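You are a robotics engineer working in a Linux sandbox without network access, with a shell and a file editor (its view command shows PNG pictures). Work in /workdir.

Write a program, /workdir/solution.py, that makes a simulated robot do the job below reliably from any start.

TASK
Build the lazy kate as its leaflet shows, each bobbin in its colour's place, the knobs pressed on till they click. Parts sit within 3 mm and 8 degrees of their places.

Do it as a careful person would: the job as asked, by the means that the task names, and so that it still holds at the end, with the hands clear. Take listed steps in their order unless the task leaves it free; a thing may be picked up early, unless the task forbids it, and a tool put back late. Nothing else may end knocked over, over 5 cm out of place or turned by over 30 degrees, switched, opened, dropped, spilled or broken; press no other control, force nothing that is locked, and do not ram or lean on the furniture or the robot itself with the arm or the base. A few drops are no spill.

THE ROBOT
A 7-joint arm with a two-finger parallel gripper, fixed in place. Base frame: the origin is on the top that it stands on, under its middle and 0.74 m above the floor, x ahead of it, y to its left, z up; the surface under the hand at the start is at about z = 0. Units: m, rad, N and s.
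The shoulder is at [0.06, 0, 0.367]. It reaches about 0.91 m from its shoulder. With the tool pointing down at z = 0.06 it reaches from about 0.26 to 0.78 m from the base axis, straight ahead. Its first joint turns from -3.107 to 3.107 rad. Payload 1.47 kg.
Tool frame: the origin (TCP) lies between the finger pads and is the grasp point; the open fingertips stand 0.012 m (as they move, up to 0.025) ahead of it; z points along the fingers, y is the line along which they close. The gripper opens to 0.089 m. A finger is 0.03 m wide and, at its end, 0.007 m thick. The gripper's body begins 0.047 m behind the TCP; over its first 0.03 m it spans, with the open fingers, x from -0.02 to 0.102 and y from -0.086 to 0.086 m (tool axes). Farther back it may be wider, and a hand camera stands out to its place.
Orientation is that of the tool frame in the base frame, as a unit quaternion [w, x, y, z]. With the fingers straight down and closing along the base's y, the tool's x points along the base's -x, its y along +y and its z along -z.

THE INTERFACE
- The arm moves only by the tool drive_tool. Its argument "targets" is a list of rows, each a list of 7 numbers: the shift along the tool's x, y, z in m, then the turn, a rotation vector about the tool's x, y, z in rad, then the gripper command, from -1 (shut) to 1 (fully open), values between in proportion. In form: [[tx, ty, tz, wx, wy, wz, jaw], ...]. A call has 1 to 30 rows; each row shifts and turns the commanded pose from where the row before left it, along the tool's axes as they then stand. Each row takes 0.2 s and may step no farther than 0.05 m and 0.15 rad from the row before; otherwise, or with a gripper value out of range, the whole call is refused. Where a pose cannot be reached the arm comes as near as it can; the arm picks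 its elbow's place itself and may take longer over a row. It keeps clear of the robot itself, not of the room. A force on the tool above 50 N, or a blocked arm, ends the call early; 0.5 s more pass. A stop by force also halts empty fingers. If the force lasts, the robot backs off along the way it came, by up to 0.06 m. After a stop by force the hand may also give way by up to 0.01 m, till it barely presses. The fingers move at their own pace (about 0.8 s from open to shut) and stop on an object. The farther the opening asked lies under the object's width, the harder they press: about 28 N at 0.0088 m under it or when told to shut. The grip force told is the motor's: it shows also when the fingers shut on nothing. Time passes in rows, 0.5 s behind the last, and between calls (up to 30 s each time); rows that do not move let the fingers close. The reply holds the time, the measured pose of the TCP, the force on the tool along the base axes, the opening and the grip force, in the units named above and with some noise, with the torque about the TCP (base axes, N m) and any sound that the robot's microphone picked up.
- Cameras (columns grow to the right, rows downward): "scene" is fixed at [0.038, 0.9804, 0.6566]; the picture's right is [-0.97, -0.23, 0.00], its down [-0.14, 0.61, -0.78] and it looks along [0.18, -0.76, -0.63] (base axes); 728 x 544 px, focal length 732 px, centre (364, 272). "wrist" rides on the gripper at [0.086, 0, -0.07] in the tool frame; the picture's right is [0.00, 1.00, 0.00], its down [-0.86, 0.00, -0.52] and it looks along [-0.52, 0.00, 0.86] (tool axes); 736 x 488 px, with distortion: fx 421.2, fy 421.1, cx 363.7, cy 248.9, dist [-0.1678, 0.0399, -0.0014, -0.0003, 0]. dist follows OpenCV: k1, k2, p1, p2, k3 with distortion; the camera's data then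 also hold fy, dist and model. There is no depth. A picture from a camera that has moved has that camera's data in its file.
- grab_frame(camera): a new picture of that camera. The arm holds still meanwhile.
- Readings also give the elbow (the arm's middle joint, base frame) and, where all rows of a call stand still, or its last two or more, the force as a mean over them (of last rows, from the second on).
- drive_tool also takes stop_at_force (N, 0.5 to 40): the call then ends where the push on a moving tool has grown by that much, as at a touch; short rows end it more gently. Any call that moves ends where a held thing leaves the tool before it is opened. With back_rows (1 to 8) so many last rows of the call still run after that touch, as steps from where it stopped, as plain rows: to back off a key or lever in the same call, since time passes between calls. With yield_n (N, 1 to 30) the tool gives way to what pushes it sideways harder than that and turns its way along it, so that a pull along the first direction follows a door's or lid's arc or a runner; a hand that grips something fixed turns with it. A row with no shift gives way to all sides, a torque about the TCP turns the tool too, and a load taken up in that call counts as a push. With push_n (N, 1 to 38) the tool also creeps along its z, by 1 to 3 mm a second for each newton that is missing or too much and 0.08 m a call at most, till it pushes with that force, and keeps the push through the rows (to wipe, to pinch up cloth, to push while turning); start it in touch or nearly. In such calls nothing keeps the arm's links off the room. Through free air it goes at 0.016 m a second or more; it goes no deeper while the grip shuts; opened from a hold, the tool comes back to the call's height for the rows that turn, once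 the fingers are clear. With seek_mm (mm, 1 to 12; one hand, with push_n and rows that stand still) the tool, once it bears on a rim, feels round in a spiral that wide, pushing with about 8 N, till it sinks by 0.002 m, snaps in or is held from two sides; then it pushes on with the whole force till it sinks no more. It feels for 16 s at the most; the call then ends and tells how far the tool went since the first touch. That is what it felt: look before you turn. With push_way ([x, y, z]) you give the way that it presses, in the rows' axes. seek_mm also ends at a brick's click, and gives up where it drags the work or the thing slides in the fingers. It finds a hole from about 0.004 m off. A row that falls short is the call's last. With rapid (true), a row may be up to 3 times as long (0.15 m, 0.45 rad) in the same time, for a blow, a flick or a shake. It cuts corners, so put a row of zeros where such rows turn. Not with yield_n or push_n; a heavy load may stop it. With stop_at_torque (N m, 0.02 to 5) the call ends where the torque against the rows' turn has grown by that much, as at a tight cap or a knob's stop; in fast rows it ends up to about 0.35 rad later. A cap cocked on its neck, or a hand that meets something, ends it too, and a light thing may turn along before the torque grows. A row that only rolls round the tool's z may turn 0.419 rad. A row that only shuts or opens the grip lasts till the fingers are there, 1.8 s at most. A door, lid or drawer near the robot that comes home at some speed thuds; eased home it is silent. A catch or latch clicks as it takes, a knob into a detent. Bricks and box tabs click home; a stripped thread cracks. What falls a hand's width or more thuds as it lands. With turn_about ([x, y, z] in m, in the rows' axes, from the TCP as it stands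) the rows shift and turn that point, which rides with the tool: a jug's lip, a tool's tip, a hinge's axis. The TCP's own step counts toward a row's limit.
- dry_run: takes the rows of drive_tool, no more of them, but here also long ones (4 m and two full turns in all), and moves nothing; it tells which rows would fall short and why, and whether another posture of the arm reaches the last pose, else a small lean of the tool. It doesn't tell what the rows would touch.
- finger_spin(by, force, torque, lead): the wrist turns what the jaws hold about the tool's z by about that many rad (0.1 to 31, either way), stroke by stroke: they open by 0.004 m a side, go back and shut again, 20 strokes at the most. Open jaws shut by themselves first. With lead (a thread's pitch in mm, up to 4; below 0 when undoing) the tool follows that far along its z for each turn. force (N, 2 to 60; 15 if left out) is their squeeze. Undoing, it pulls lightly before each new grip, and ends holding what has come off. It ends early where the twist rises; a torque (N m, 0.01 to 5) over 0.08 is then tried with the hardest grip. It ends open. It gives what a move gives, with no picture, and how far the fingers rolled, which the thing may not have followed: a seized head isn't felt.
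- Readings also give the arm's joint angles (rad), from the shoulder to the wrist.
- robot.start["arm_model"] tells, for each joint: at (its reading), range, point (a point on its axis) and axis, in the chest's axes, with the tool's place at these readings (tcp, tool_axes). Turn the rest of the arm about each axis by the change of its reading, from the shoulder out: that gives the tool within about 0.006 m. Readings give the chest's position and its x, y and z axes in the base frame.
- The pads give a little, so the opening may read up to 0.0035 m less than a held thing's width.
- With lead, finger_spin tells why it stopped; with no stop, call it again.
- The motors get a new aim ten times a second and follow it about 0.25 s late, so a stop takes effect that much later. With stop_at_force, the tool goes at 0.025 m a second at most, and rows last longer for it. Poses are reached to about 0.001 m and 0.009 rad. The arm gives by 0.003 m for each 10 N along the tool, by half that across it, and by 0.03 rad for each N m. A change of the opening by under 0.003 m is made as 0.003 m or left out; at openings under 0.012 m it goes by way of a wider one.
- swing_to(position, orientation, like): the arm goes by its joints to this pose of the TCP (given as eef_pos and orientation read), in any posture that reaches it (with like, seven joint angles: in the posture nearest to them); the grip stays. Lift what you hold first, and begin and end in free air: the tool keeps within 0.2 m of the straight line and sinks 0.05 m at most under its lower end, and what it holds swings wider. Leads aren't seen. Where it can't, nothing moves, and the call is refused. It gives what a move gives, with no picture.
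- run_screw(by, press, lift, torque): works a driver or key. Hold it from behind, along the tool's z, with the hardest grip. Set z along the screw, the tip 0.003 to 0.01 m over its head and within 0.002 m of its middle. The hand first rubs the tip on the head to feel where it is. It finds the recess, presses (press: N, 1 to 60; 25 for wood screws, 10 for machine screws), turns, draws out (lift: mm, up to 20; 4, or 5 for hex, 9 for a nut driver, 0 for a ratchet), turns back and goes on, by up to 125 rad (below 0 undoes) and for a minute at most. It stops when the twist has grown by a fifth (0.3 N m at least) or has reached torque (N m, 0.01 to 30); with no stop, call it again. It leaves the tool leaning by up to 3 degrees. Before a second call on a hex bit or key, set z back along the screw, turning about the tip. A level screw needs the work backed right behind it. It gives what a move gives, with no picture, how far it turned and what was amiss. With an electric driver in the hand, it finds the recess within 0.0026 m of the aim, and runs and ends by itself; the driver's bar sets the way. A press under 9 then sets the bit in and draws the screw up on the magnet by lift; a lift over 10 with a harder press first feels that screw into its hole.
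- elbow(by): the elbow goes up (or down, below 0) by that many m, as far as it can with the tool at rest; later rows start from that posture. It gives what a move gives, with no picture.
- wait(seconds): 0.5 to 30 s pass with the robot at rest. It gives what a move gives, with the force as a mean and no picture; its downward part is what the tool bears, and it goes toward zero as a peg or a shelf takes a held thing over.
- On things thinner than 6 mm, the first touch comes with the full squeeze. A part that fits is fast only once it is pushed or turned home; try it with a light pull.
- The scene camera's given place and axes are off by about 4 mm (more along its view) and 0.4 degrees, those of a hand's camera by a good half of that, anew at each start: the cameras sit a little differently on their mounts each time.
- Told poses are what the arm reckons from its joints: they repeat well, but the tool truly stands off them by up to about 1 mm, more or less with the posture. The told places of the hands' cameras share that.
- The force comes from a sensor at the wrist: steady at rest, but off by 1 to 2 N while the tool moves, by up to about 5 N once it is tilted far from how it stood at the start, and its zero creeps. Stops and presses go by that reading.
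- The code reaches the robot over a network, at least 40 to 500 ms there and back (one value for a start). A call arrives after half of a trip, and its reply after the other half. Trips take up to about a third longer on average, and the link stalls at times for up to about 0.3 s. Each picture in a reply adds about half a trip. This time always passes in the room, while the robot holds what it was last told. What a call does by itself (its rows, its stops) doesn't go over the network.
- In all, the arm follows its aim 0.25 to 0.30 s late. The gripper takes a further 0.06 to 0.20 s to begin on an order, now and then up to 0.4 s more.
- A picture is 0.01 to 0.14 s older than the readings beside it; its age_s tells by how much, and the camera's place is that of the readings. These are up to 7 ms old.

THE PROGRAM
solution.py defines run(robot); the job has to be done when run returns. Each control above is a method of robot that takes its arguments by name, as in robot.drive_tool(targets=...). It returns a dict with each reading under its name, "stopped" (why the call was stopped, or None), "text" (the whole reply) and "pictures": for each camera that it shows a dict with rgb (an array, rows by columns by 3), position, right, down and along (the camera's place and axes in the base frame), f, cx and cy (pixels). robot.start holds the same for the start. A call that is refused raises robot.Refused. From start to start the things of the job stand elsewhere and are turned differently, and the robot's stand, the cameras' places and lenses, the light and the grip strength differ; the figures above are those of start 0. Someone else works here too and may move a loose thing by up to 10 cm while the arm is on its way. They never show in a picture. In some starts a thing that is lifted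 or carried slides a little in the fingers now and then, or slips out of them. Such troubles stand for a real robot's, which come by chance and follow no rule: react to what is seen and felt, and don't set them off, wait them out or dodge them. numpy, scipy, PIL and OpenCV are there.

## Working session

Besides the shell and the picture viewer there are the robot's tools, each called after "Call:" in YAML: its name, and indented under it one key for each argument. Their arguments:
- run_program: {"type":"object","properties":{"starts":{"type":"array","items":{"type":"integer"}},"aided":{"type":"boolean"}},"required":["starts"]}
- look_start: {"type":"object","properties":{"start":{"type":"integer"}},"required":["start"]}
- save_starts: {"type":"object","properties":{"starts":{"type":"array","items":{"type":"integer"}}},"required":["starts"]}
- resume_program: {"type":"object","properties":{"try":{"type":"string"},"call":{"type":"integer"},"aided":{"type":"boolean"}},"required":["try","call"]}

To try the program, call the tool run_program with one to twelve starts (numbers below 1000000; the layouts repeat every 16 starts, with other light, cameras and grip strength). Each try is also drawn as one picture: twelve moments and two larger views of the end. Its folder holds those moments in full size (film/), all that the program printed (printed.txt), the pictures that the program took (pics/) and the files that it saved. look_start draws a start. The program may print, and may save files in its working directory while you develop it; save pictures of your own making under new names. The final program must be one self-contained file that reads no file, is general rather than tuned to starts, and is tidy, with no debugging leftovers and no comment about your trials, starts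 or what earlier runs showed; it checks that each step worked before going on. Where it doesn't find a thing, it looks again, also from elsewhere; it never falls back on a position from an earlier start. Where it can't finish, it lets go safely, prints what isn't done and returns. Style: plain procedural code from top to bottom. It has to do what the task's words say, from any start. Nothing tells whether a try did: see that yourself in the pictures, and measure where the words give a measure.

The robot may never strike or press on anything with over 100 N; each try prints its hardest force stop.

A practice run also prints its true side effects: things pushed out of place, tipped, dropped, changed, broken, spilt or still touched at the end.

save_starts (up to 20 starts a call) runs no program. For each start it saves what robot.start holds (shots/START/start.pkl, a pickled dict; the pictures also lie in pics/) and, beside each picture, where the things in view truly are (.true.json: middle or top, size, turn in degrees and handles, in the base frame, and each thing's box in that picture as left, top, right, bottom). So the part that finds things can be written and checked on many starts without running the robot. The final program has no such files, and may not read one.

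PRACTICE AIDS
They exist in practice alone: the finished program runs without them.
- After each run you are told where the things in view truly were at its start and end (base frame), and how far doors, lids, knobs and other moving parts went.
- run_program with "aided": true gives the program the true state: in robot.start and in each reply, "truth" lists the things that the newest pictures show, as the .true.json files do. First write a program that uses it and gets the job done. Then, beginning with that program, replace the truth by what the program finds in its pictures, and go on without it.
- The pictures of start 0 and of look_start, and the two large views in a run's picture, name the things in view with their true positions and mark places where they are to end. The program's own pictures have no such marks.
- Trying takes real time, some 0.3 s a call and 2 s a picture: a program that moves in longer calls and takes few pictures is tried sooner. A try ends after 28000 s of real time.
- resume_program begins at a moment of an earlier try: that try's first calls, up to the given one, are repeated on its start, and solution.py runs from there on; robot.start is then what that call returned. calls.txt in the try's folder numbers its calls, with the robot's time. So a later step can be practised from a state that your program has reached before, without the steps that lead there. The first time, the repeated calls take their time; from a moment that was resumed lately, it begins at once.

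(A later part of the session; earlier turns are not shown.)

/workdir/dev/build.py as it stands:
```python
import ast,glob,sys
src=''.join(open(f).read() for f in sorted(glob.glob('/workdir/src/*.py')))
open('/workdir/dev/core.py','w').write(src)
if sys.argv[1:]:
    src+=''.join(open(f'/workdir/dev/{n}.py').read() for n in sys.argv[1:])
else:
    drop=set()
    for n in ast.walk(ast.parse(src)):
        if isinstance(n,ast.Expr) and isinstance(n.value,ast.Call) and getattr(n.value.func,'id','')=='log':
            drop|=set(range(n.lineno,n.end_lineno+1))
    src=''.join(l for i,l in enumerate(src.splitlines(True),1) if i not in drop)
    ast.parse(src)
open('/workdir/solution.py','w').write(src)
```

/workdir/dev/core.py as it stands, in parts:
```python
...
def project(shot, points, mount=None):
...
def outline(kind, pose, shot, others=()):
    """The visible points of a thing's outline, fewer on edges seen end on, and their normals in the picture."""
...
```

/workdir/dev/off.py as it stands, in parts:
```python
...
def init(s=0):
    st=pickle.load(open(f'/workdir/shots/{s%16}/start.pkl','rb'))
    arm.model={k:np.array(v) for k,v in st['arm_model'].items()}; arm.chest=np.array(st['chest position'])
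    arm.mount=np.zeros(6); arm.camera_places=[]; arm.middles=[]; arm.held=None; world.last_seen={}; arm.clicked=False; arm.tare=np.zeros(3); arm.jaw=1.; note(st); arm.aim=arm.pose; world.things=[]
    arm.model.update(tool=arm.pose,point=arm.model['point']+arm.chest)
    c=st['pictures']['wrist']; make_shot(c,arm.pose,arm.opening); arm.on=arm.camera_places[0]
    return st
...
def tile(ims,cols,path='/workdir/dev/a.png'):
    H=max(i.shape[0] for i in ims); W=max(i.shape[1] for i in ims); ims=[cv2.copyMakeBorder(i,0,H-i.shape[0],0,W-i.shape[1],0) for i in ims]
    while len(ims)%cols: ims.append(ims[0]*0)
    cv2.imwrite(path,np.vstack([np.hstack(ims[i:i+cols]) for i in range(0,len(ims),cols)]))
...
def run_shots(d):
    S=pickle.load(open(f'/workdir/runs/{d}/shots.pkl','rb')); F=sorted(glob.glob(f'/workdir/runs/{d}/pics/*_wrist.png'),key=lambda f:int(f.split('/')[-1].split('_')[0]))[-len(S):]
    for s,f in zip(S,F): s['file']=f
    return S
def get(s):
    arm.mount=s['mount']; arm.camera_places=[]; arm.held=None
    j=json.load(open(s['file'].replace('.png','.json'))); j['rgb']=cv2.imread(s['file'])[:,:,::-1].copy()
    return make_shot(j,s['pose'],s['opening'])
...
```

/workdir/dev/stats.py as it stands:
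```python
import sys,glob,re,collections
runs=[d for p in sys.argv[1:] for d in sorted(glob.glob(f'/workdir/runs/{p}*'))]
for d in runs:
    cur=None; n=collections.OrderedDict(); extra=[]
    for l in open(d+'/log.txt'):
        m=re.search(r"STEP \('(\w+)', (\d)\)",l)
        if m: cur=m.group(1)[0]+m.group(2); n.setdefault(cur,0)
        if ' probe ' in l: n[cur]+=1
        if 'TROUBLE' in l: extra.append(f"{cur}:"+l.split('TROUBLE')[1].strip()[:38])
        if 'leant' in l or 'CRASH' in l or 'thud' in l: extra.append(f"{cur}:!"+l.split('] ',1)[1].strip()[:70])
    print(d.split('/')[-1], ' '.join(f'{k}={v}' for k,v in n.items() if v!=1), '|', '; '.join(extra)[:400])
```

Call:
run_program:
  starts: [201,204,206]
  aided: true

```text
start 201: the program ran to its end; ended at 6 s after 3 calls; force stops 0; side effects: none; picture: runs/027_start201/film.png
truly, at the start (base frame, m): kate base middle [0.426, 0.027, 0.017], turned -139.0 degrees; bobbin rod middle [0.321, -0.218, 0.087], turned -139.0 degrees; leather brake disc middle [0.27, -0.156, 0.01], turned -139.0 degrees; plying bobbin middle [0.598, 0.156, 0.056], turned 55.0 degrees; bobbin rod middle [0.268, -0.264, 0.087], turned -139.0 degrees; leather brake disc middle [0.211, -0.189, 0.01], turned -18.0 degrees; plying bobbin middle [0.661, 0.275, 0.056], turned 139.0 degrees; bobbin rod middle [0.215, -0.31, 0.087], turned -139.0 degrees; leather brake disc middle [0.181, -0.272, 0.01], turned -116.0 degrees; plying bobbin middle [0.549, 0.25, 0.056], turned -136.0 degrees; yarn guide middle [0.73, 0.224, 0.068], turned -136.0 degrees; rod knob middle [0.148, -0.144, 0.019], turned -175.0 degrees; rod knob middle [0.081, -0.244, 0.013], turned 118.0 degrees; rod knob middle [0.079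, -0.18, 0.019], turned -6.0 degrees; lazy kate leaflet middle [0.638, -0.114, 0.133], turned -136.0 degrees; lazy kate tray middle [0.216, -0.203, 0.016], turned -139.0 degrees
truly, at the end (base frame, m): kate base middle [0.426, 0.027, 0.017], turned -139.0 degrees; bobbin rod middle [0.321, -0.218, 0.087], turned -139.0 degrees; leather brake disc middle [0.27, -0.156, 0.01], turned -139.0 degrees; plying bobbin middle [0.598, 0.156, 0.056], turned 55.0 degrees; bobbin rod middle [0.268, -0.264, 0.087], turned -139.0 degrees; leather brake disc middle [0.211, -0.189, 0.01], turned -18.0 degrees; plying bobbin middle [0.661, 0.275, 0.056], turned 139.0 degrees; bobbin rod middle [0.215, -0.31, 0.087], turned -139.0 degrees; leather brake disc middle [0.181, -0.272, 0.01], turned -116.0 degrees; plying bobbin middle [0.549, 0.25, 0.056], turned -136.0 degrees; yarn guide middle [0.73, 0.224, 0.068], turned -136.0 degrees; rod knob middle [0.148, -0.144, 0.019], turned -175.0 degrees
CRASH

start 204: the program ran to its end; ended at 5 s after 3 calls; force stops 0; side effects: none; picture: runs/027_start204/film.png
truly, at the start (base frame, m): kate base middle [0.292, 0.313, 0.017], turned -95.0 degrees; bobbin rod middle [0.383, 0.077, 0.087], turned -89.0 degrees; leather brake disc middle [0.303, 0.078, 0.01], turned -89.0 degrees; plying bobbin middle [0.305, 0.554, 0.056], turned 56.0 degrees; bobbin rod middle [0.384, 0.007, 0.087], turned -89.0 degrees; leather brake disc middle [0.304, 0.006, 0.01], turned -89.0 degrees; plying bobbin middle [0.284, 0.664, 0.056], turned 167.0 degrees; bobbin rod middle [0.385, -0.063, 0.087], turned -89.0 degrees; leather brake disc middle [0.305, -0.066, 0.01], turned -89.0 degrees; plying bobbin middle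 [0.198, 0.655, 0.056], turned 93.0 degrees; yarn guide middle [0.367, 0.675, 0.068], turned -90.0 degrees; rod knob middle [0.244, 0.044, 0.019], turned 98.0 degrees; rod knob middle [0.24, 0.003, 0.019], turned 78.0 degrees; rod knob middle [0.209, -0.047, 0.019], turned 27.0 degrees; lazy kate leaflet middle [0.547, 0.31, 0.133], turned -90.0 degrees; lazy kate tray middle [0.304, 0.006, 0.016], turned -89.0 degrees
truly, at the end (base frame, m): kate base middle [0.292, 0.313, 0.017], turned -95.0 degrees; bobbin rod middle [0.383, 0.077, 0.087], turned -89.0 degrees; leather brake disc middle [0.303, 0.078, 0.01], turned -89.0 degrees; plying bobbin middle [0.305, 0.554, 0.056], turned 56.0 degrees; bobbin rod middle [0.384, 0.007, 0.087], turned -89.0 degrees; leather brake disc middle [0.304, 0.006, 0.01], turned -89.0 degrees; plying bobbin middle [0.284, 0.664, 0.056], turned 167.0 degrees; bobbin rod middle [0.385, -0.063, 0.087], turned -89.0 degrees; leather brake disc middle [0.305, -0.066, 0.01], turned -89.0 degrees; plying bobbin middle [0.198, 0.655, 0.056], turned 93.0 degrees; yarn guide middle [0.367, 0.675, 0.068], turned -90.0 degrees; rod knob middle [0.244, 0.044, 0.019], turned 98.0 degrees; rod knob middle [0.24, 0.003, 0.019], turned 78.0 degrees; rod knob middle [0.209, -0.047, 0.019], turned 27.0 degrees; lazy kate leaflet middle [0.547, 0.31, 0.133], turned -90.0 degrees
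CRASH

start 206: the program ran to its end; ended at 8 s after 3 calls; force stops 0; side effects: none; picture: runs/027_start206/film.png
truly, at the start (base frame, m): kate base middle [0.337, -0.047, 0.017], turned -125.0 degrees; bobbin rod middle [0.245, -0.292, 0.087], turned -135.0 degrees; leather brake disc middle [0.19, -0.234, 0.01], turned -135.0 degrees; plying bobbin middle [0.603, 0.142, 0.056], turned 16.0 degrees; bobbin rod middle [0.196, -0.342, 0.087], turned -135.0 degrees; leather brake disc middle [0.149, -0.295, 0.01], turned 64.0 degrees; plying bobbin middle [0.561, 0.283, 0.056], turned 160.0 degrees; bobbin rod middle [0.147, -0.391, 0.087], turned -135.0 degrees; leather brake disc middle [0.089, -0.336, 0.01], turned -135.0 degrees; plying bobbin middle [0.505, 0.199, 0.056], turned 126.0 degrees; yarn guide middle [0.675, 0.171, 0.068], turned -131.0 degrees; rod knob middle [0.132, -0.186, 0.019], turned -135.0 degrees; rod knob middle [0.003, -0.214, 0.013], turned -17.0 degrees; rod knob middle [0.073, -0.268, 0.019], turned 105.0 degrees; lazy kate tray middle [0.578, 0.174, 0.015], turned -131.0 degrees
truly, at the end (base frame, m): kate base middle [0.337, -0.047, 0.017], turned -125.0 degrees; bobbin rod middle [0.245, -0.292, 0.087], turned -135.0 degrees; leather brake disc middle [0.19, -0.234, 0.01], turned -135.0 degrees; plying bobbin middle [0.603, 0.142, 0.056], turned 16.0 degrees; bobbin rod middle [0.196, -0.342, 0.087], turned -135.0 degrees; leather brake disc middle [0.149, -0.295, 0.01], turned 64.0 degrees; plying bobbin middle [0.561, 0.283, 0.056], turned 160.0 degrees; bobbin rod middle [0.147, -0.391, 0.087], turned -135.0 degrees; leather brake disc middle [0.089, -0.336, 0.01], turned -135.0 degrees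; plying bobbin middle [0.505, 0.199, 0.056], turned 126.0 degrees; yarn guide middle [0.675, 0.171, 0.068], turned -131.0 degrees; rod knob middle [0.132, -0.186, 0.019], turned -135.0 degrees; rod knob middle [0.003, -0.214, 0.013], turned -17.0 degrees; rod knob middle [0.073, -0.268, 0.019], turned 105.0 degrees
CRASH
```

```bash
cd /workdir && cat runs/027_start201/log.txt; grep -n "_LIMIT\|_CALLS = " dev/debug.py
```

```text
[3 6s] CRASH ecent call last):   File "solution.py", line 1705, in run     try: _run(robot)          ~~~~^^^^^^^   File "solution.py", line 1645, in run     survey()     ~~~~~~^^   File "solution.py", line 1701, in survey     _survey(); log('mount', arm.mount * 1000)     ~~~~~~~^^   File "solution.py", line 1503, in survey     find_base()     ~~~~~~~~~^^   File "solution.py", line 864, in find_base     shots = sweep(radius, azimuths)   File "solution.py", line 796, in sweep     shots.append(snap())                  ~~~~^^   File "solution.py", line 1694, in snap     s = _snap(); s['call'] = _CALLS[0]   File "solution.py", line 597, in snap     picture = arm.robot.grab_frame(camera="wrist")["pictures"]["wrist"]               ~~~~~~~~~~~~~~~~~~~~^^^^^^^^^^^^^^^^   File "solution.py", line 1683, in call     if r['time_s'] > _LIMIT[0]: raise RuntimeError('time cap')        ~^^^^^^^^^^ KeyError: 'time_s' 
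5:_LOG = open('log.txt', 'w'); _CALLS = [0]; _LIMIT = [2200]; _SHOTS = []
19:            if r['time_s'] > _LIMIT[0]: raise RuntimeError('time cap')
```

```bash
cd /workdir && sed -i "s/if r\['time_s'\] > _LIMIT/if r.get('time_s', 0) > _LIMIT/" dev/debug.py && python3 dev/build.py debug
```

```text
(no output)
```

Call:
run_program:
  starts: [201,204,206]
  aided: true

```text
start 201: the program ran to its end; ended at 2201 s after 1012 calls; force stops 0; side effects: none; picture: runs/028_start201/film.png
truly, at the start (base frame, m): kate base middle [0.426, 0.027, 0.017], turned -139.0 degrees; bobbin rod middle [0.321, -0.218, 0.087], turned -139.0 degrees; leather brake disc middle [0.27, -0.156, 0.01], turned -139.0 degrees; plying bobbin middle [0.598, 0.156, 0.056], turned 55.0 degrees; bobbin rod middle [0.268, -0.264, 0.087], turned -139.0 degrees; leather brake disc middle [0.211, -0.189, 0.01], turned -18.0 degrees; plying bobbin middle [0.661, 0.275, 0.056], turned 139.0 degrees; bobbin rod middle [0.215, -0.31, 0.087], turned -139.0 degrees; leather brake disc middle [0.181, -0.272, 0.01], turned -116.0 degrees; plying bobbin middle [0.549, 0.25, 0.056], turned -136.0 degrees; yarn guide middle [0.73, 0.224, 0.068], turned -136.0 degrees; rod knob middle [0.148, -0.144, 0.019], turned -175.0 degrees; rod knob middle [0.081, -0.244, 0.013], turned 118.0 degrees; rod knob middle [0.079, -0.18, 0.019], turned -6.0 degrees; lazy kate leaflet middle [0.638, -0.114, 0.133], turned -136.0 degrees; lazy kate tray middle [0.216, -0.203, 0.016], turned -139.0 degrees
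truly, at the end (base frame, m): kate base middle [0.432, 0.043, 0.017], turned -140.0 degrees; plying bobbin middle [0.517, 0.09, 0.1], turned 52.0 degrees; yarn guide middle [0.477, 0.182, 0.018], turned -141.0 degrees; rod knob middle [0.517, 0.09, 0.167], turned -92.0 degrees; lazy kate tray middle [0.633, 0.234, 0.015], turned -136.0 degrees; lazy kate leaflet middle [0.638, -0.114, 0.133], turned -136.0 degrees; lazy kate tray middle [0.257, -0.193, 0.016], turned -117.0 degrees
Trouble: a rod slipped out of the fingers.
Trouble: the arm did not get to where it was sent.
Trouble: a guide did not go in.
Trouble: a guide did not go in.
CRASH

start 204: the program ran to its end; ended at 777 s after 504 calls; force stops 0; side effects: none; picture: runs/028_start204/film.png
truly, at the start (base frame, m): kate base middle [0.292, 0.313, 0.017], turned -95.0 degrees; bobbin rod middle [0.383, 0.077, 0.087], turned -89.0 degrees; leather brake disc middle [0.303, 0.078, 0.01], turned -89.0 degrees; plying bobbin middle [0.305, 0.554, 0.056], turned 56.0 degrees; bobbin rod middle [0.384, 0.007, 0.087], turned -89.0 degrees; leather brake disc middle [0.304, 0.006, 0.01], turned -89.0 degrees; plying bobbin middle [0.284, 0.664, 0.056], turned 167.0 degrees; bobbin rod middle [0.385, -0.063, 0.087], turned -89.0 degrees; leather brake disc middle [0.305, -0.066, 0.01], turned -89.0 degrees; plying bobbin middle [0.198, 0.655, 0.056], turned 93.0 degrees; yarn guide middle [0.367, 0.675, 0.068], turned -90.0 degrees; rod knob middle [0.244, 0.044, 0.019], turned 98.0 degrees; rod knob middle [0.24, 0.003, 0.019], turned 78.0 degrees; rod knob middle [0.209, -0.047, 0.019], turned 27.0 degrees; lazy kate leaflet middle [0.547, 0.31, 0.133], turned -90.0 degrees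; lazy kate tray middle [0.304, 0.006, 0.016], turned -89.0 degrees
truly, at the end (base frame, m): kate base middle [0.292, 0.313, 0.017], turned -95.0 degrees; plying bobbin middle [0.319, 0.405, 0.1], turned 50.0 degrees; plying bobbin middle [0.31, 0.311, 0.1], turned 160.0 degrees; plying bobbin middle [0.301, 0.216, 0.1], turned 56.0 degrees; yarn guide middle [0.249, 0.317, 0.072], turned -95.0 degrees; rod knob middle [0.319, 0.406, 0.167], turned 91.0 degrees; rod knob middle [0.31, 0.311, 0.167], turned 132.0 degrees; rod knob middle [0.301, 0.217, 0.167], turned 65.0 degrees; lazy kate leaflet middle [0.547, 0.31, 0.133], turned -90.0 degrees
The lazy kate is built.

start 206: the program ran to its end; ended at 1002 s after 457 calls; force stops 0; side effects: none; picture: runs/028_start206/film.png
truly, at the start (base frame, m): kate base middle [0.337, -0.047, 0.017], turned -125.0 degrees; bobbin rod middle [0.245, -0.292, 0.087], turned -135.0 degrees; leather brake disc middle [0.19, -0.234, 0.01], turned -135.0 degrees; plying bobbin middle [0.603, 0.142, 0.056], turned 16.0 degrees; bobbin rod middle [0.196, -0.342, 0.087], turned -135.0 degrees; leather brake disc middle [0.149, -0.295, 0.01], turned 64.0 degrees; plying bobbin middle [0.561, 0.283, 0.056], turned 160.0 degrees; bobbin rod middle [0.147, -0.391, 0.087], turned -135.0 degrees; leather brake disc middle [0.089, -0.336, 0.01], turned -135.0 degrees; plying bobbin middle [0.505, 0.199, 0.056], turned 126.0 degrees; yarn guide middle [0.675, 0.171, 0.068], turned -131.0 degrees; rod knob middle [0.132, -0.186, 0.019], turned -135.0 degrees; rod knob middle [0.003, -0.214, 0.013], turned -17.0 degrees; rod knob middle [0.073, -0.268, 0.019], turned 105.0 degrees; lazy kate tray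 middle [0.578, 0.174, 0.015], turned -131.0 degrees
truly, at the end (base frame, m): kate base middle [0.337, -0.047, 0.017], turned -125.0 degrees; plying bobbin middle [0.406, 0.02, 0.1], turned 11.0 degrees; plying bobbin middle [0.351, -0.058, 0.1], turned 125.0 degrees; plying bobbin middle [0.297, -0.136, 0.1], turned 66.0 degrees; yarn guide middle [0.302, -0.023, 0.072], turned -124.0 degrees; rod knob middle [0.352, -0.058, 0.167], turned -63.0 degrees; rod knob middle [0.297, -0.136, 0.167], turned -8.0 degrees; rod knob middle [0.406, 0.02, 0.167], turned -155.0 degrees; lazy kate leaflet middle [0.545, -0.239, 0.133], turned -134.0 degrees; lazy kate tray middle [0.577, 0.173, 0.015], turned -131.0 degrees
Trouble: a disc slipped out of the fingers.
Trouble: a disc is not where it was.
The lazy kate is built.
```

```bash
cd /workdir; python3 dev/stats.py 028; grep -v "settle\|  aim" runs/028_start201/log.txt | awk 'NR>22' | cut -c1-190 | head -130
```

```text
028_start201 g0=56 | r1:a rod slipped out of the fingers; k2:the arm did not get to where it was se; g0:a guide did not go in; g0:a guide did not go in; g0:!CRASH 05, in run     try: _run(robot)          ~~~~^^^^^^^   File "sol
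028_start204 k2=2 g0=27 | 
028_start206 k1=2 g0=2 | d0:a disc slipped out of the fingers; d0:a disc is not where it was
[57 168s]    leaflet [569.71, -45.79, 0.0] -136.56
[57 168s]    tray [631.32, 232.18, 0.0] 44.37
[57 168s]    holder [728.25, 221.86, 6.0] 44.14
[57 168s]    guide [728.25, 221.86, 10.0] 44.14
[57 168s]    bobbin [546.62, 246.99, 6.0] 0.00
[57 168s]    bobbin [595.87, 153.81, 6.0] 0.00
[57 168s]    bobbin [658.79, 272.68, 6.0] 0.00
[57 168s]    tray [214.56, -203.88, 0.0] 40.82
[57 168s]    rack [266.13, -264.62, 6.0] 40.80
[57 168s]    rod [213.15, -310.37, 10.0] 40.80
[57 168s]    rod [266.13, -264.62, 10.0] 40.80
[57 168s]    rod [319.12, -218.88, 10.0] 40.80
[57 168s]    disc [178.96, -272.49, 6.0] 0.00
[57 168s]    disc [268.22, -157.2, 6.0] 0.00
[57 168s]    disc [209.12, -189.7, 6.0] 0.00
[57 168s]    knob [145.85, -145.2, 6.0] 0.00
[57 168s]    knob [77.32, -180.54, 6.0] 0.00
[57 168s]    knob [78.92, -244.94, 0.0] 0.00
[57 168s] STEP ('rod', 0)
[57 168s] plan True
[60 174s] locate rod 0.74 [-0.11, -0.17, 0.0]
[72 196s] hold 0.83 [-1.5  0.7  0.2] -0.1 0.76 [-2.3  0.7  2.5] -0.2
[72 196s] locate base 0.96 [-0.3, -0.09, 0.0]
[76 207s] probe True [0.05, -0.2, -17.49]
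[77 209s] down [0.88, 0.18, -0.5]
[80 213s] locate rod 0.79 [0.26, -0.31, -0.73]
[80 213s] STEP ('rod', 1)
[80 213s] plan True
[83 218s] locate rod 0.79 [-0.19, 0.03, 0.0]
[91 235s] TROUBLE a rod slipped out of the fingers
[99 256s] locate base 0.37 [-6.97, 5.95, 0.0]
[109 278s] locate base 0.95 [0.02, -0.34, 0.0]
[115 290s] locate tray 0.97 [0.31, 0.04, 0.0]
[122 308s] locate tray 0.09 [0.08, -5.1, 0.0]
[122 308s] refused [-1.04, -1.03, -0.18, 2.81, 0.17, 1.2, -1.14] [-0.42, -0.4, -0.12, 2.63, -0.2, 1.03, -0.71]
[123 311s] refused [-1.04, -1.03, -0.18, 2.81, 0.17, 1.2, -1.14] [-0.81, -0.56, -0.09, 2.63, 0.08, 0.99, -1.02]
[134 338s] locate tray 0.98 [-0.16, -0.17, 0.0]
[134 338s] locate bobbin 0.81 [-0.18, 0.27, 0.0]
[134 338s] locate bobbin 0.79 [-0.15, 0.22, 0.0]
[134 338s] locate bobbin 0.76 [-0.12, 0.18, 0.0]
[134 338s] locate disc 0.07 [10.71, -6.96, 0.0]
[140 350s] locate disc 0.04 [-13.17, -12.89, 0.0]
[140 350s] locate disc 0.74 [5.07, 14.01, 0.0]
[140 350s] locate disc 0.06 [9.35, -10.14, 0.0]
[146 363s] locate disc 0.05 [3.39, -9.49, 0.0]
[146 363s] locate knob 0.05 [-5.47, 14.18, 0.0]
[152 374s] locate knob 0.08 [-5.94, 8.65, 0.0]
[152 374s] locate knob 0.12 [8.9, -15.52, 0.0]
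[158 388s] locate knob 0.16 [2.68, -9.32, 0.0]
[158 388s] locate knob 0.83 [-0.34, -0.12, 0.0]
[158 388s] locate rod 0.67 [0.23, -0.21, 0.0]
[158 388s] locate rod 0.69 [0.93, -0.44, 0.0]
[158 388s] locate guide 0.61 [0.06, 0.08, 0.0]
[158 388s] STEP ('rod', 1)
[170 435s] stray disc 0.79 [261.66, -147.12, 10.0] [0.84/0 0.84/0 0.84/0 0.80/0 0.80/0 0.79/0]
[177 456s] stray disc 0.56 [331.76, -136.67, 10.0] [0.68/0 0.68/0 0.67/0 0.65/1 0.64/0 0.64/0]
[190 527s] stray knob 0.77 [193.61, -122.52, 20.17] [0.83/159 0.83/159 0.83/159 0.44/21 0.44/21 0.43/180]
[196 554s] stray knob 0.63 [227.1, -78.58, 18.5] [0.88/0 0.88/0 0.87/0 0.84/1 0.84/1 0.84/1]
[196 554s] plan True
[200 574s] locate rod 0.75 [0.04, 0.83, 0.0]
[213 597s] hold 0.82 [-0.2  0.2  0.5] -0.3 0.70 [-1.6  0.2  3.9] -0.5
[213 597s] locate base 0.94 [0.05, 0.09, 0.0]
[217 608s] probe True [0.58, 0.23, -18.34]
[218 610s] down [1.18, 0.63, -0.84]
[221 614s] locate rod 0.83 [-0.15, 0.09, -0.02]
[221 614s] STEP ('rod', 2)
[221 614s] plan True
[224 618s] locate rod 0.73 [-0.42, 0.69, 0.0]
[235 637s] hold 0.84 [ 1.1 -0.1 -0.2] 0.2 0.84 [ 1.1 -0.   0.1] 0.4
[235 637s] locate base 0.96 [0.24, 0.42, 0.0]
[239 649s] probe True [0.36, -0.46, -17.69]
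[240 650s] down [1.21, -0.27, 0.01]
[243 654s] locate rod 0.85 [-0.16, -0.28, -0.01]
[243 654s] STEP ('disc', 0)
[243 654s] plan True
[247 680s] locate disc 0.93 [-0.44, -0.85, 0.0]
[258 698s] hold 0.81 [ 1.2  0.2 -0.5] -0.2 0.81 [ 1.3  0.2 -0.6] -0.2
[258 698s] locate base 0.91 [-0.29, -0.35, 0.0]
[258 698s] locate rod 0.73 [0.21, 0.09, 0.46]
[261 708s] probe True [-0.42, -0.05, -18.62]
[262 711s] down [0.94, 0.17, 66.68]
[266 716s] locate disc 0.81 [0.07, -0.42, 0.31]
[266 716s] STEP ('disc', 1)
[266 716s] plan False
[266 716s] stage False
[275 764s] locate disc 0.92 [2.0, -1.09, 0.0]
[275 764s] plan True
[278 778s] locate disc 0.92 [0.28, 0.01, 0.0]
[288 796s] hold 0.76 [-1.4  0.1 -0.2] -0.1 0.75 [-1.4  0.1 -0.2] -0.3
[288 796s] locate base 0.94 [0.17, 0.12, 0.0]
[288 796s] locate rod 0.73 [-0.22, 0.08, 0.44]
[292 807s] probe True [-0.11, -0.39, -17.66]
[293 810s] down [0.02, -0.48, 65.14]
[297 815s] locate disc 0.86 [-0.22, -0.34, 0.74]
[297 815s] STEP ('disc', 2)
[297 815s] plan False
[297 815s] stage False
[305 855s] locate disc 0.92 [0.21, 0.32, 0.0]
[305 855s] plan True
[309 863s] locate disc 0.93 [-0.26, -0.17, 0.0]
[321 882s] hold 0.80 [ 1.   0.  -0.2] -0.1 0.80 [ 1.   0.  -0.3] -0.1
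[321 882s] locate base 0.96 [0.21, 0.27, 0.0]
[321 882s] locate rod 0.73 [-0.04, 0.01, 0.5]
[325 893s] probe True [-0.05, 0.01, -17.98]
[326 896s] down [-0.01, -0.5, 66.42]
[330 902s] locate disc 0.87 [-0.41, -0.7, 0.61]
[330 902s] STEP ('bobbin', 0)
[330 902s] plan True
[333 906s] locate bobbin 0.78 [0.14, 0.36, 0.0]
[344 925s] hold 0.78 [ 0.7 -0.1 -0.4] 0.4 0.77 [ 0.8 -0.1 -0.4] 0.4
[344 925s] locate base 0.92 [-0.15, -0.67, 0.0]
[344 925s] locate rod 0.40 [-0.0, 0.04, -0.01]
[348 936s] probe True [-0.3, 0.01, -18.08]
[349 942s] down [0.14, -0.5, 0.12]
[352 946s] locate bobbin 0.77 [0.04, -0.46, 0.54]
[352 946s] STEP ('bobbin', 1)
[352 946s] plan True
[355 951s] locate bobbin 0.74 [0.08, -0.2, 0.0]
[364 967s] hold 0.73 [ 1.2 -0.  -0.2] 0.1 0.73 [ 1.2 -0.  -0.3] 0.1
[364 967s] locate base 0.92 [-0.05, 0.43, 0.0]
[364 967s] locate rod 0.43 [-0.03, -0.08, 0.1]
[368 978s] probe True [-0.41, 0.37, -18.16]
[369 984s] down [0.42, 0.05, 0.64]
[372 988s] locate bobbin 0.72 [-1.07, -0.1, 0.37]
[372 988s] STEP ('bobbin', 2)
[372 988s] plan True
[376 996s] locate bobbin 0.76 [-0.22, -0.25, 0.0]
[387 1016s] hold 0.64 [ 1.7 -0.1 -0.5] 0.0 0.64 [ 1.8 -0.1 -0.6] 0.0
[387 1016s] locate base 0.93 [0.06, 0.05, 0.0]
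[387 1016s] locate rod 0.41 [0.02, 0.0, 0.07]
```

View /workdir/runs/028_start201/film.png

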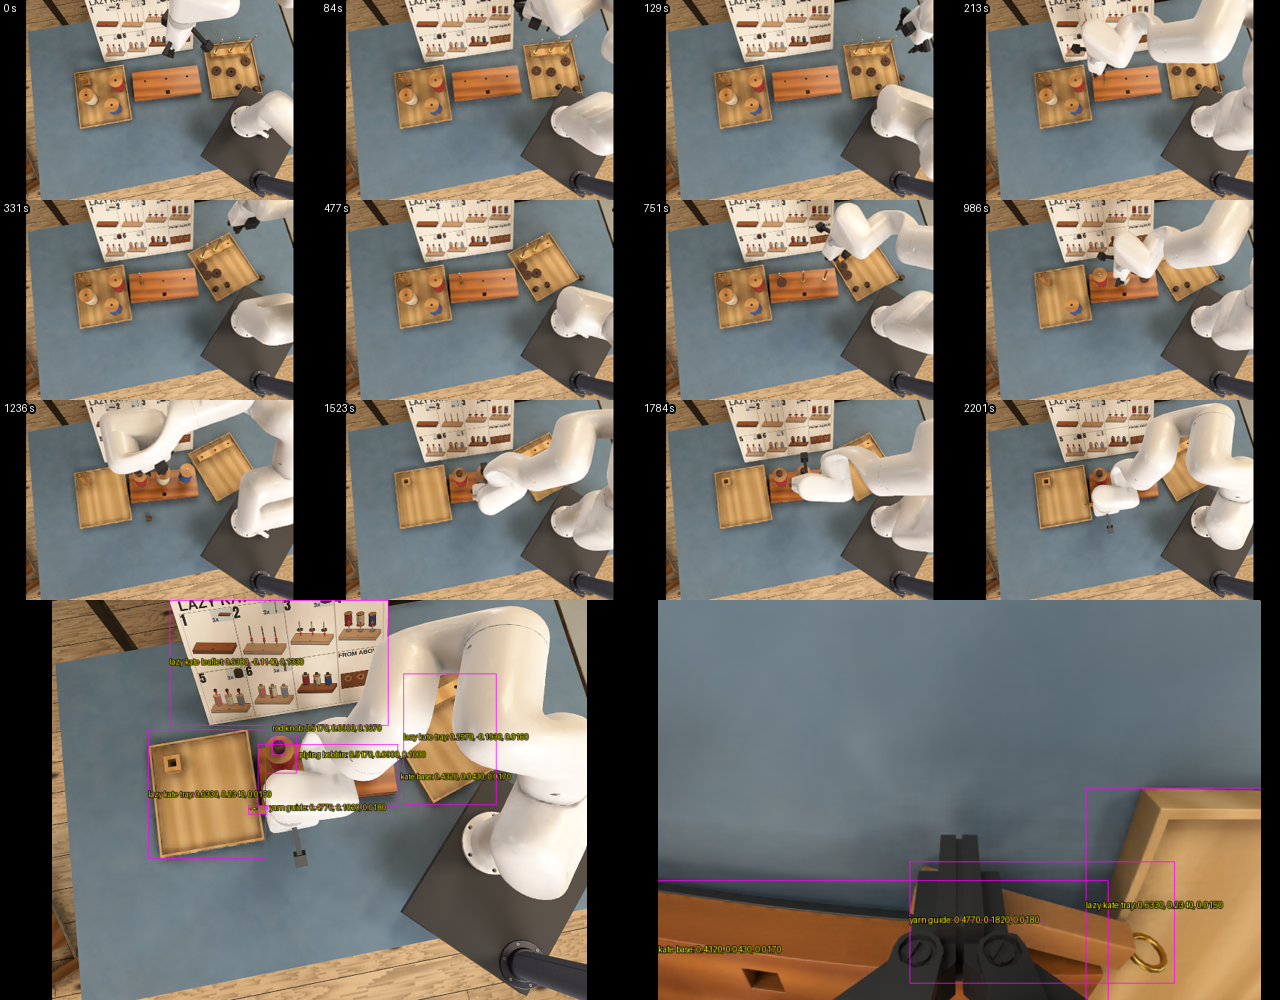

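```bash
cd /workdir && ls -ld --time-style=full-iso runs/028_* | cut -c30-; sed -n 80,95p runs/028_start201/calls.txt | tr '\n' ';'; echo; grep "^\[8[0-9] \|^\[9[0-2] " runs/028_start201/log.txt | cut -c1-300; echo; awk '/STEP \(.guide/{f=1} f' runs/028_start204/log.txt | grep -v "settle" | cut -c1-150 | head -64
```

```text
 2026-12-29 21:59:52.048804777 +0000 runs/028_start201
 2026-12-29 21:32:24.448735284 +0000 runs/028_start204
 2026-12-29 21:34:35.640740818 +0000 runs/028_start206
80 213.1 s grab_frame;81 215.3 s drive_tool;82 218.3 s swing_to;83 218.8 s grab_frame;84 220.3 s drive_tool;85 224.5 s drive_tool;86 225.9 s drive_tool;87 227.2 s drive_tool;88 230.0 s drive_tool;89 231.8 s drive_tool;90 233.3 s drive_tool;91 235.3 s swing_to;92 237.3 s drive_tool;93 239.9 s drive_tool;94 243.4 s drive_tool;95 243.9 s grab_frame;
[80 213s] locate rod 0.79 [0.26, -0.31, -0.73]
[80 213s] STEP ('rod', 1)
[80 213s] plan True
[83 218s] locate rod 0.79 [-0.19, 0.03, 0.0]
[86 226s]   settle [-0.47, -0.45, -0.93] [-0.47, -0.45, -0.93]
[87 227s]   settled [0.48, -0.17, 0.17]
[91 235s] TROUBLE a rod slipped out of the fingers

[333 574s] STEP ('guide', 0)
[333 574s] plan True
[336 584s] locate guide 0.66 [0.08, -0.3, 0.0]
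[348 602s] hold 0.74 [-1.7  0.7  0.2] -0.0 0.75 [-2.9  0.7  1.6] 0.3
[348 602s] locate base 0.95 [-0.3, -0.17, 0.0]
[350 606s]   aim [0.0, 0.0, 0.0]
[352 611s] probe False [-0.21, -0.48, -2.71]
[354 612s] hold 0.71 [-0.5  0.7  0. ] 0.1 0.70 [-0.8  0.6  0.4] 0.2
[354 612s]   aim [0.25, 0.5, 0.0]
[357 616s] probe False [1.0, 0.42, -1.75]
[359 616s] hold 0.61 [ 0.1  0.7 -0. ] 0.0 0.65 [-0.7  0.8  0.9] 0.0
[359 616s]   aim [-0.25, 0.5, 0.0]
[362 621s] probe False [-0.53, -0.15, -2.5]
[364 621s] hold 0.68 [-0.2  0.7 -0. ] -0.0 0.68 [-1.1  0.6  1.1] 0.0
[364 621s]   aim [0.0, 0.75, 0.0]
[366 624s] probe False [-0.06, 0.63, -1.88]
[368 625s] hold 0.64 [-0.1  0.7 -0. ] -0.1 0.65 [-0.8  0.6  0.8] 0.2
[374 632s] hold 0.73 [0.1 0.6 0.1] 0.1 0.78 [-2.2  0.5  2.9] 0.8
[374 632s] locate base 0.93 [0.13, 0.16, 0.0]
[376 637s]   aim [0.0, 0.0, 0.0]
[379 642s] probe False [-0.7, -0.3, -2.93]
[381 643s] hold 0.58 [0.8 0.4 0.1] -0.1 0.68 [-2.9  0.5  4.9] 1.1
[381 643s]   aim [0.0, 0.0, 0.0]
[384 647s] probe False [-0.16, 0.54, -5.28]
[386 648s] hold 0.69 [ 0.6  0.9 -0.3] -0.7 0.71 [-2.1  0.6  0.9] -1.0
[386 648s]   aim [0.0, 0.0, 0.0]
[389 652s] probe False [0.16, -0.65, -1.25]
[391 652s] hold 0.65 [0.1 0.9 0.2] 0.1 0.66 [-0.8  0.9  1.4] 0.3
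[391 652s]   aim [0.0, 0.25, 0.0]
[394 656s] probe False [0.23, -0.48, -1.83]
[396 657s] hold 0.65 [0.1 0.9 0.1] 0.1 0.68 [-0.9  1.   1.3] 0.3
[396 657s]   aim [-0.25, 0.5, 0.0]
[399 661s] probe False [0.04, 0.71, -0.51]
[401 662s] hold 0.61 [0.6 1.2 0.2] 0.3 0.65 [-1.   1.  -1.8] -1.3
[401 662s]   aim [-0.75, 0.0, 0.0]
[404 666s] probe False [-0.47, 0.19, -0.83]
[406 667s] hold 0.59 [1.  1.2 0.4] 0.6 0.72 [-4.4  0.7  1.5] -0.8
[406 667s]   aim [1.0, 0.25, 0.0]
[409 671s] probe False [0.79, 0.26, -4.31]
[411 672s] hold 0.57 [1.6 1.1 0.1] -0.1 0.66 [-1.8  0.8  2.9] 0.3
[411 672s]   aim [0.0, 0.0, 0.0]
[414 676s] probe False [0.46, -1.05, -4.76]
[416 677s] hold 0.63 [ 0.8  1.1 -0.2] -0.5 0.74 [-3.   0.7  4.4] 0.6
[416 677s]   aim [0.0, 0.0, 0.0]
[419 682s] probe False [-0.55, 0.11, -6.01]
[421 682s] hold 0.54 [2.2 1.5 0. ] -0.1 0.70 [-3.6  0.8  1. ] -1.5
[421 682s]   aim [0.0, 0.0, 0.0]
[424 687s] probe False [-0.09, -0.39, -3.63]
[426 687s] hold 0.62 [ 0.2  0.8 -0.2] -0.5 0.67 [-3.5  0.6  4.3] 0.6
[432 694s] hold 0.74 [-0.5 -0.6 -0.2] -0.4 0.75 [-0.8 -0.5  0.1] -0.4
[432 694s] locate base 0.96 [-0.06, 0.09, 0.0]
[434 698s]   aim [0.0, 0.0, 0.0]
[436 702s] probe False [0.26, -0.1, -0.59]
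[438 703s] hold 0.64 [-0.4  0.7  0.2] 0.0 0.61 [-1.   0.8  1.1] 0.3
[438 703s]   aim [-0.5, 0.25, 0.0]
[441 707s] probe False [-0.81, 1.21, -0.47]
[443 708s] hold 0.64 [-0.1  0.8  0.2] 0.2 0.64 [-2.   0.7  4.2] 1.4
[443 708s]   aim [-0.5, -0.25, 0.0]
[446 712s] probe False [-0.88, -0.07, -1.09]
[448 712s] hold 0.66 [-0.   0.7  0. ] -0.0 0.66 [-1.9  0.6  4.1] 1.2
[448 712s]   aim [0.25, 0.75, 0.0]
[451 716s] probe False [0.51, 1.0, -0.8]
[453 717s] hold 0.66 [0.1 0.7 0.1] 0.1 0.65 [-1.6  0.5  2.1] 0.4
[453 717s]   aim [0.0, -1.0, 0.0]
```

```bash
cd /workdir && awk '/STEP \(.guide/{f=1} f' runs/028_start201/log.txt | grep -v "settle\|  aim" | cut -c1-150 | head -40; grep -n "k2\|knob', 2" -A14 runs/028_start201/log.txt | grep -v "settle\|  aim" | head -30 | cut -c1-260
```

```text
[579 1409s] STEP ('guide', 0)
[579 1409s] plan True
[582 1414s] locate guide 0.65 [0.24, -0.22, 0.0]
[594 1436s] hold 0.83 [-2.  -0.8  0.2] -0.1 0.83 [-2.2 -0.9  0.5] 0.1
[594 1436s] locate base 0.97 [0.04, -1.14, 0.0]
[598 1446s] probe False [0.68, -0.05, -0.68]
[600 1448s] hold 0.36 [0.7 0.3 0. ] 0.1 0.49 [-26.4   0.5 -16.9] -17.2
[603 1454s] probe False [-0.46, 0.11, 1.77]
[605 1455s] hold 0.42 [ 0.  -0.5 -0. ] 0.0 0.74 [15.8 -0.4 20.4] 14.9
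[608 1462s] probe False [0.19, 0.41, -9.67]
[610 1463s] hold 0.37 [-1.7  0.2 -0.1] -0.4 0.51 [-16.4   0.2 -14.7] -14.1
[612 1467s] probe False [0.01, -0.24, 3.85]
[614 1468s] hold 0.51 [-2.2 -0.3 -0.1] -0.0 0.65 [11.6 -0.4 14.2] 10.2
[620 1478s] hold 0.58 [ 0.6 -0.5  0.3] 0.5 0.77 [7.3 0.1 3.9] 5.8
[620 1478s] locate base 0.91 [-0.05, -0.01, 0.0]
[624 1490s] probe False [0.76, -0.79, -7.15]
[626 1491s] hold 0.32 [3.7 0.8 0.1] -0.1 0.54 [-21.4   0.6 -19.5] -18.4
[629 1496s] probe False [0.29, -0.29, 4.77]
[631 1497s] hold 0.42 [-1.5  0.7 -0. ] -0.0 0.69 [18.9  0.3 15.7] 13.9
[634 1504s] probe False [0.17, -0.1, -3.73]
[636 1505s] hold 0.44 [ 0.9  0.7 -0.1] 0.1 0.47 [-2.9  0.5  2.5] -0.4
[639 1511s] probe False [0.72, -0.27, -0.69]
[641 1512s] hold 0.36 [ 0.1  0.5 -0. ] 0.1 0.56 [-13.    0.4  -3.9] -5.7
[644 1518s] probe False [-0.05, -0.06, -2.23]
[646 1519s] hold 0.34 [-0.6  0.3  0.2] -0.1 0.48 [-3.   0.2 -0.7] -1.3
[648 1523s] probe False [-0.3, 0.44, -2.05]
[650 1525s] hold 0.50 [ 1.9  0.4 -0.1] 0.1 0.51 [-0.9  0.1  3.6] -0.8
[653 1530s] probe False [-1.06, -0.91, -1.08]
[655 1532s] hold 0.49 [-0.3  0.1  0. ] 0.3 0.61 [-5.8 -0.   7.2] 0.1
[658 1538s] probe False [1.17, 0.9, -10.16]
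[660 1539s] hold 0.51 [-1.1 -0.  -0.2] -0.2 0.59 [-6.2 -0.4  6.4] -0.3
[663 1546s] probe False [-1.0, -0.09, -9.25]
[665 1547s] hold 0.54 [-1.7  0.1  0.4] 0.2 0.59 [-4.1 -0.2  3.5] -1.0
[668 1553s] probe False [0.11, 0.28, -2.04]
[670 1554s] hold 0.51 [-2.1 -0.  -0.4] -0.8 0.53 [-5.8  0.1 -5. ] -4.3
[676 1564s] hold 0.40 [-0.  -0.7  0.2] 0.0 0.79 [13.9  0.3 10.2] 9.7
[676 1564s] locate base 0.96 [0.08, -0.04, 0.0]
[682 1578s] probe False [0.52, 0.24, -3.99]
[684 1579s] hold 0.35 [-3.9  0.  -0. ] 0.1 0.58 [-18.3  -0.1 -16.1] -15.8
[687 1584s] probe False [-0.51, -0.07, 4.13]
229:[447 1153s] STEP ('knob', 2)
230-[447 1153s] plan False
231-[447 1153s] stage True
232-[450 1177s] locate knob 0.76 [-0.25, -0.57, 0.0]
235-[465 1207s] locate knob 0.86 [-0.8, -0.31, 0.0]
236-[465 1207s] plan False
237-[465 1207s] stage True
238-[470 1218s] locate knob 0.73 [0.49, 1.3, 0.0]
239-[472 1220s]   ! drive_tool {'out of reach, approached as far as the arm can': "row 6 (row 6: the arm would meet the robot's body; short by 0.005 m and 0.0 rad)"}
240-[472 1223s] TROUBLE the arm did not get to where it was sent
241-[491 1256s]   ! drive_tool {'out of reach, approached as far as the arm can': 'row 1 (row 1: joint 6, 7 at its end (1 is at the shoulder); short by 0.002 m and 0.052 rad)'}
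242-[492 1257s] locate base 0.92 [0.99, 0.82, 0.0]
243-[493 1257s]   ! drive_tool {'out of reach, approached as far as the arm can': 'row 1 (row 1: joint 6, 7 at its end (1 is at the shoulder); short by 0.018 m and 0.035 rad)'}
--
254:[535 1324s] STEP ('knob', 2)
255-[535 1324s] plan False
256-[535 1324s] stage True
257-[540 1335s] locate knob 0.69 [-0.07, -0.42, 0.0]
260-[555 1363s] locate knob 0.91 [-2.97, -0.85, 0.0]
261-[555 1363s] plan True
262-[557 1366s] locate knob 0.90 [0.75, 0.06, 0.0]
264-[566 1382s] hold 0.76 [0.3 0.1 0.3] -0.2 0.76 [0.1 0.1 0.5] -0.2
265-[566 1382s] locate base 0.87 [-0.45, 0.0, 0.0]
266-[566 1382s] locate rod 0.50 [0.01, -0.02, 0.4]
```

```bash
cd /workdir && for d in runs/02[1-58]_*; do [ -f $d/log.txt ] && awk -v d=${d#runs/} '/STEP \(.guide/{f=1} f&&/ hold /&&!h{h=$0; sub(/^\[[^]]*\] hold /,"",h)} f&&/ probe /{n++; if(n==1){p=$0; sub(/^\[[^]]*\] probe /,"",p)}} f&&/ down /{dn=$0; sub(/^\[[^]]*\] /,"",dn)} END{if(f)print d, "n="n, h, "|", p, "|", dn}' $d/log.txt; done; cat > dev/tg2.py <<'E'
from off import *
import sys
ims=[]
for d in sys.argv[1:]:
    init(0); S=run_shots(d); idx=[i for i,s in enumerate(S) if s['held']=='guide']
    for i in idx[:3]:
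        s=S[i]; sh=get(s); hold=S[idx[2]]['hold'] if len(idx)>2 else s['hold']
        raw=np.clip(sh['image']*1.5,0,255).astype(np.uint8)[:,:,::-1]
        k=3; im=cv2.resize(raw,None,fx=k,fy=k,interpolation=cv2.INTER_CUBIC)
        for h,c in ((hold,(0,255,0)),(s['hold'] if i==idx[0] else None,(0,0,255))):
            if h is None: continue
            p,n=outline('guide',sh['tool']@h,sh); uv=(project(sh,p)+.5)*k-.5
            for u in uv: cv2.circle(im,(int(u[0]*16),int(u[1]*16)),14,c,-1,cv2.LINE_AA,4)
        ims.append(im[240*k:488*k,295*k:445*k])
tile(ims,3)
E
cd dev; python3 tg2.py 028_start204 028_start201
```

```text
021_start64 n=4 0.86 [0.2 0.3 0. ] -0.0 0.86 [0.  0.2 0.4] 0.1 | False [0.27, 0.4, -0.32] | down [-1.33, 0.3, 11.98]
021_start66 n=1 0.84 [-0.7  0.5 -0.1] 0.3 0.87 [-1.1  0.6  0.8] 0.9 | True [0.26, -0.02, -8.6] | down [0.26, -0.02, 11.4]
024_start57 n=1 0.84 [0.  0.6 0.1] -0.5 0.84 [-0.1  0.6  0.2] -0.5 | True [-0.07, 0.07, -17.55] | down [0.63, -0.73, 0.15]
024_start61 n=2 0.87 [-2.9  0.1  0.2] 0.2 0.90 [-3.2  0.1  1. ] 1.0 | False [0.08, 0.75, -2.04] | down [0.18, 0.91, 12.05]
024_start69 n=5 0.87 [-0.8  0.2 -0.1] 0.1 0.85 [-0.9  0.2  0.3] 0.4 | False [0.43, 0.14, -0.38] | down [-0.0, 0.01, 11.13]
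024_start70 n=2 0.87 [-1.5 -0.6  0.5] -0.0 0.87 [-1.7 -0.6  0.8] 0.3 | False [-0.16, 0.67, -0.9] | down [-0.36, -0.18, 12.35]
024_start71 n=2 0.49 [ 0.   0.4 -0.2] 0.0 0.47 [ 0.2  0.5 -0.8] -0.4 | False [0.01, 1.31, -1.34] | down [-0.15, 0.6, 12.22]
024_start76 n=7 0.70 [-2.7 -0.6 -0. ] -0.3 0.72 [-2.8 -0.7 -1.6] -1.5 | False [0.18, 0.38, -2.01] | down [-1.07, 0.55, -1.88]
024_start77 n=  |  | 
024_start83 n=1 0.86 [-1.  -0.7  0.3] -0.1 0.87 [-1.6 -0.7  1.7] 0.9 | True [-0.05, 0.2, -8.09] | down [-0.05, 0.2, 11.91]
025_start109 n=1 0.81 [-0.   0.3  0.1] -0.0 0.87 [-1.6  0.4  3.6] 2.0 | True [0.37, 0.44, -7.79] | down [0.37, 0.44, 12.21]
025_start84 n=2 0.74 [-0.7 -0.   0.3] 0.1 0.73 [-0.7 -0.   0.3] 0.7 | False [0.86, -0.15, -0.91] | down [-0.5, -0.29, 11.99]
025_start85 n=2 0.89 [-0.5  0.1 -0.1] 0.3 0.89 [-0.6  0.1  0.3] 0.6 | False [0.57, -0.72, -1.04] | down [-0.21, -0.02, 12.17]
025_start87 n=1 0.48 [-1.   0.3 -0.1] -0.2 0.48 [-1.   0.3 -0.2] -0.4 | True [0.28, -0.39, -7.57] | down [0.28, -0.39, 12.43]
025_start88 n=1 0.60 [ 0.1 -0.  -0.1] 0.2 0.55 [ 0.8 -0.   0.3] 1.0 | True [0.61, -0.22, -8.28] | down [0.61, -0.22, 11.72]
025_start90 n=1 0.84 [-1.3 -0.1  0.1] -0.1 0.83 [-1.3 -0.1 -0.3] -0.5 | True [-0.66, -0.06, -8.5] | down [-0.66, -0.06, 11.5]
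025_start91 n=4 0.56 [-1.  -0.2  0.3] -0.2 0.59 [-2.1 -0.5  2.7] 1.8 | False [0.54, 0.02, -0.67] | down [-0.76, 0.92, 11.93]
025_start93 n=5 0.86 [-2.   0.1  0.4] -0.3 0.88 [-2.1  0.2  0.4] 0.1 | False [0.48, 0.02, -0.46] | down [0.47, 0.02, 12.62]
025_start94 n=1 0.83 [-1.5 -0.   0.7] -0.4 0.90 [-2.4  0.1  2.3] 0.7 | True [0.32, -0.29, -7.61] | down [0.32, -0.29, 12.39]
025_start95 n=3 0.90 [0.1 0.2 0.2] -0.3 0.90 [0.1 0.2 0.1] -0.4 | False [-0.12, 0.19, -0.37] | down [-0.32, -0.24, 11.53]
028_start201 n=56 0.83 [-2.  -0.8  0.2] -0.1 0.83 [-2.2 -0.9  0.5] 0.1 | False [0.68, -0.05, -0.68] | 
028_start204 n=27 0.74 [-1.7  0.7  0.2] -0.0 0.75 [-2.9  0.7  1.6] 0.3 | False [-0.21, -0.48, -2.71] | down [-0.01, -0.32, 7.97]
028_start206 n=2 0.78 [-0.6 -0.5 -0.2] 0.4 0.87 [-3.2 -0.2  5.2] 1.6 | False [0.88, -0.16, -3.06] | down [0.08, 0.09, 12.0]
```

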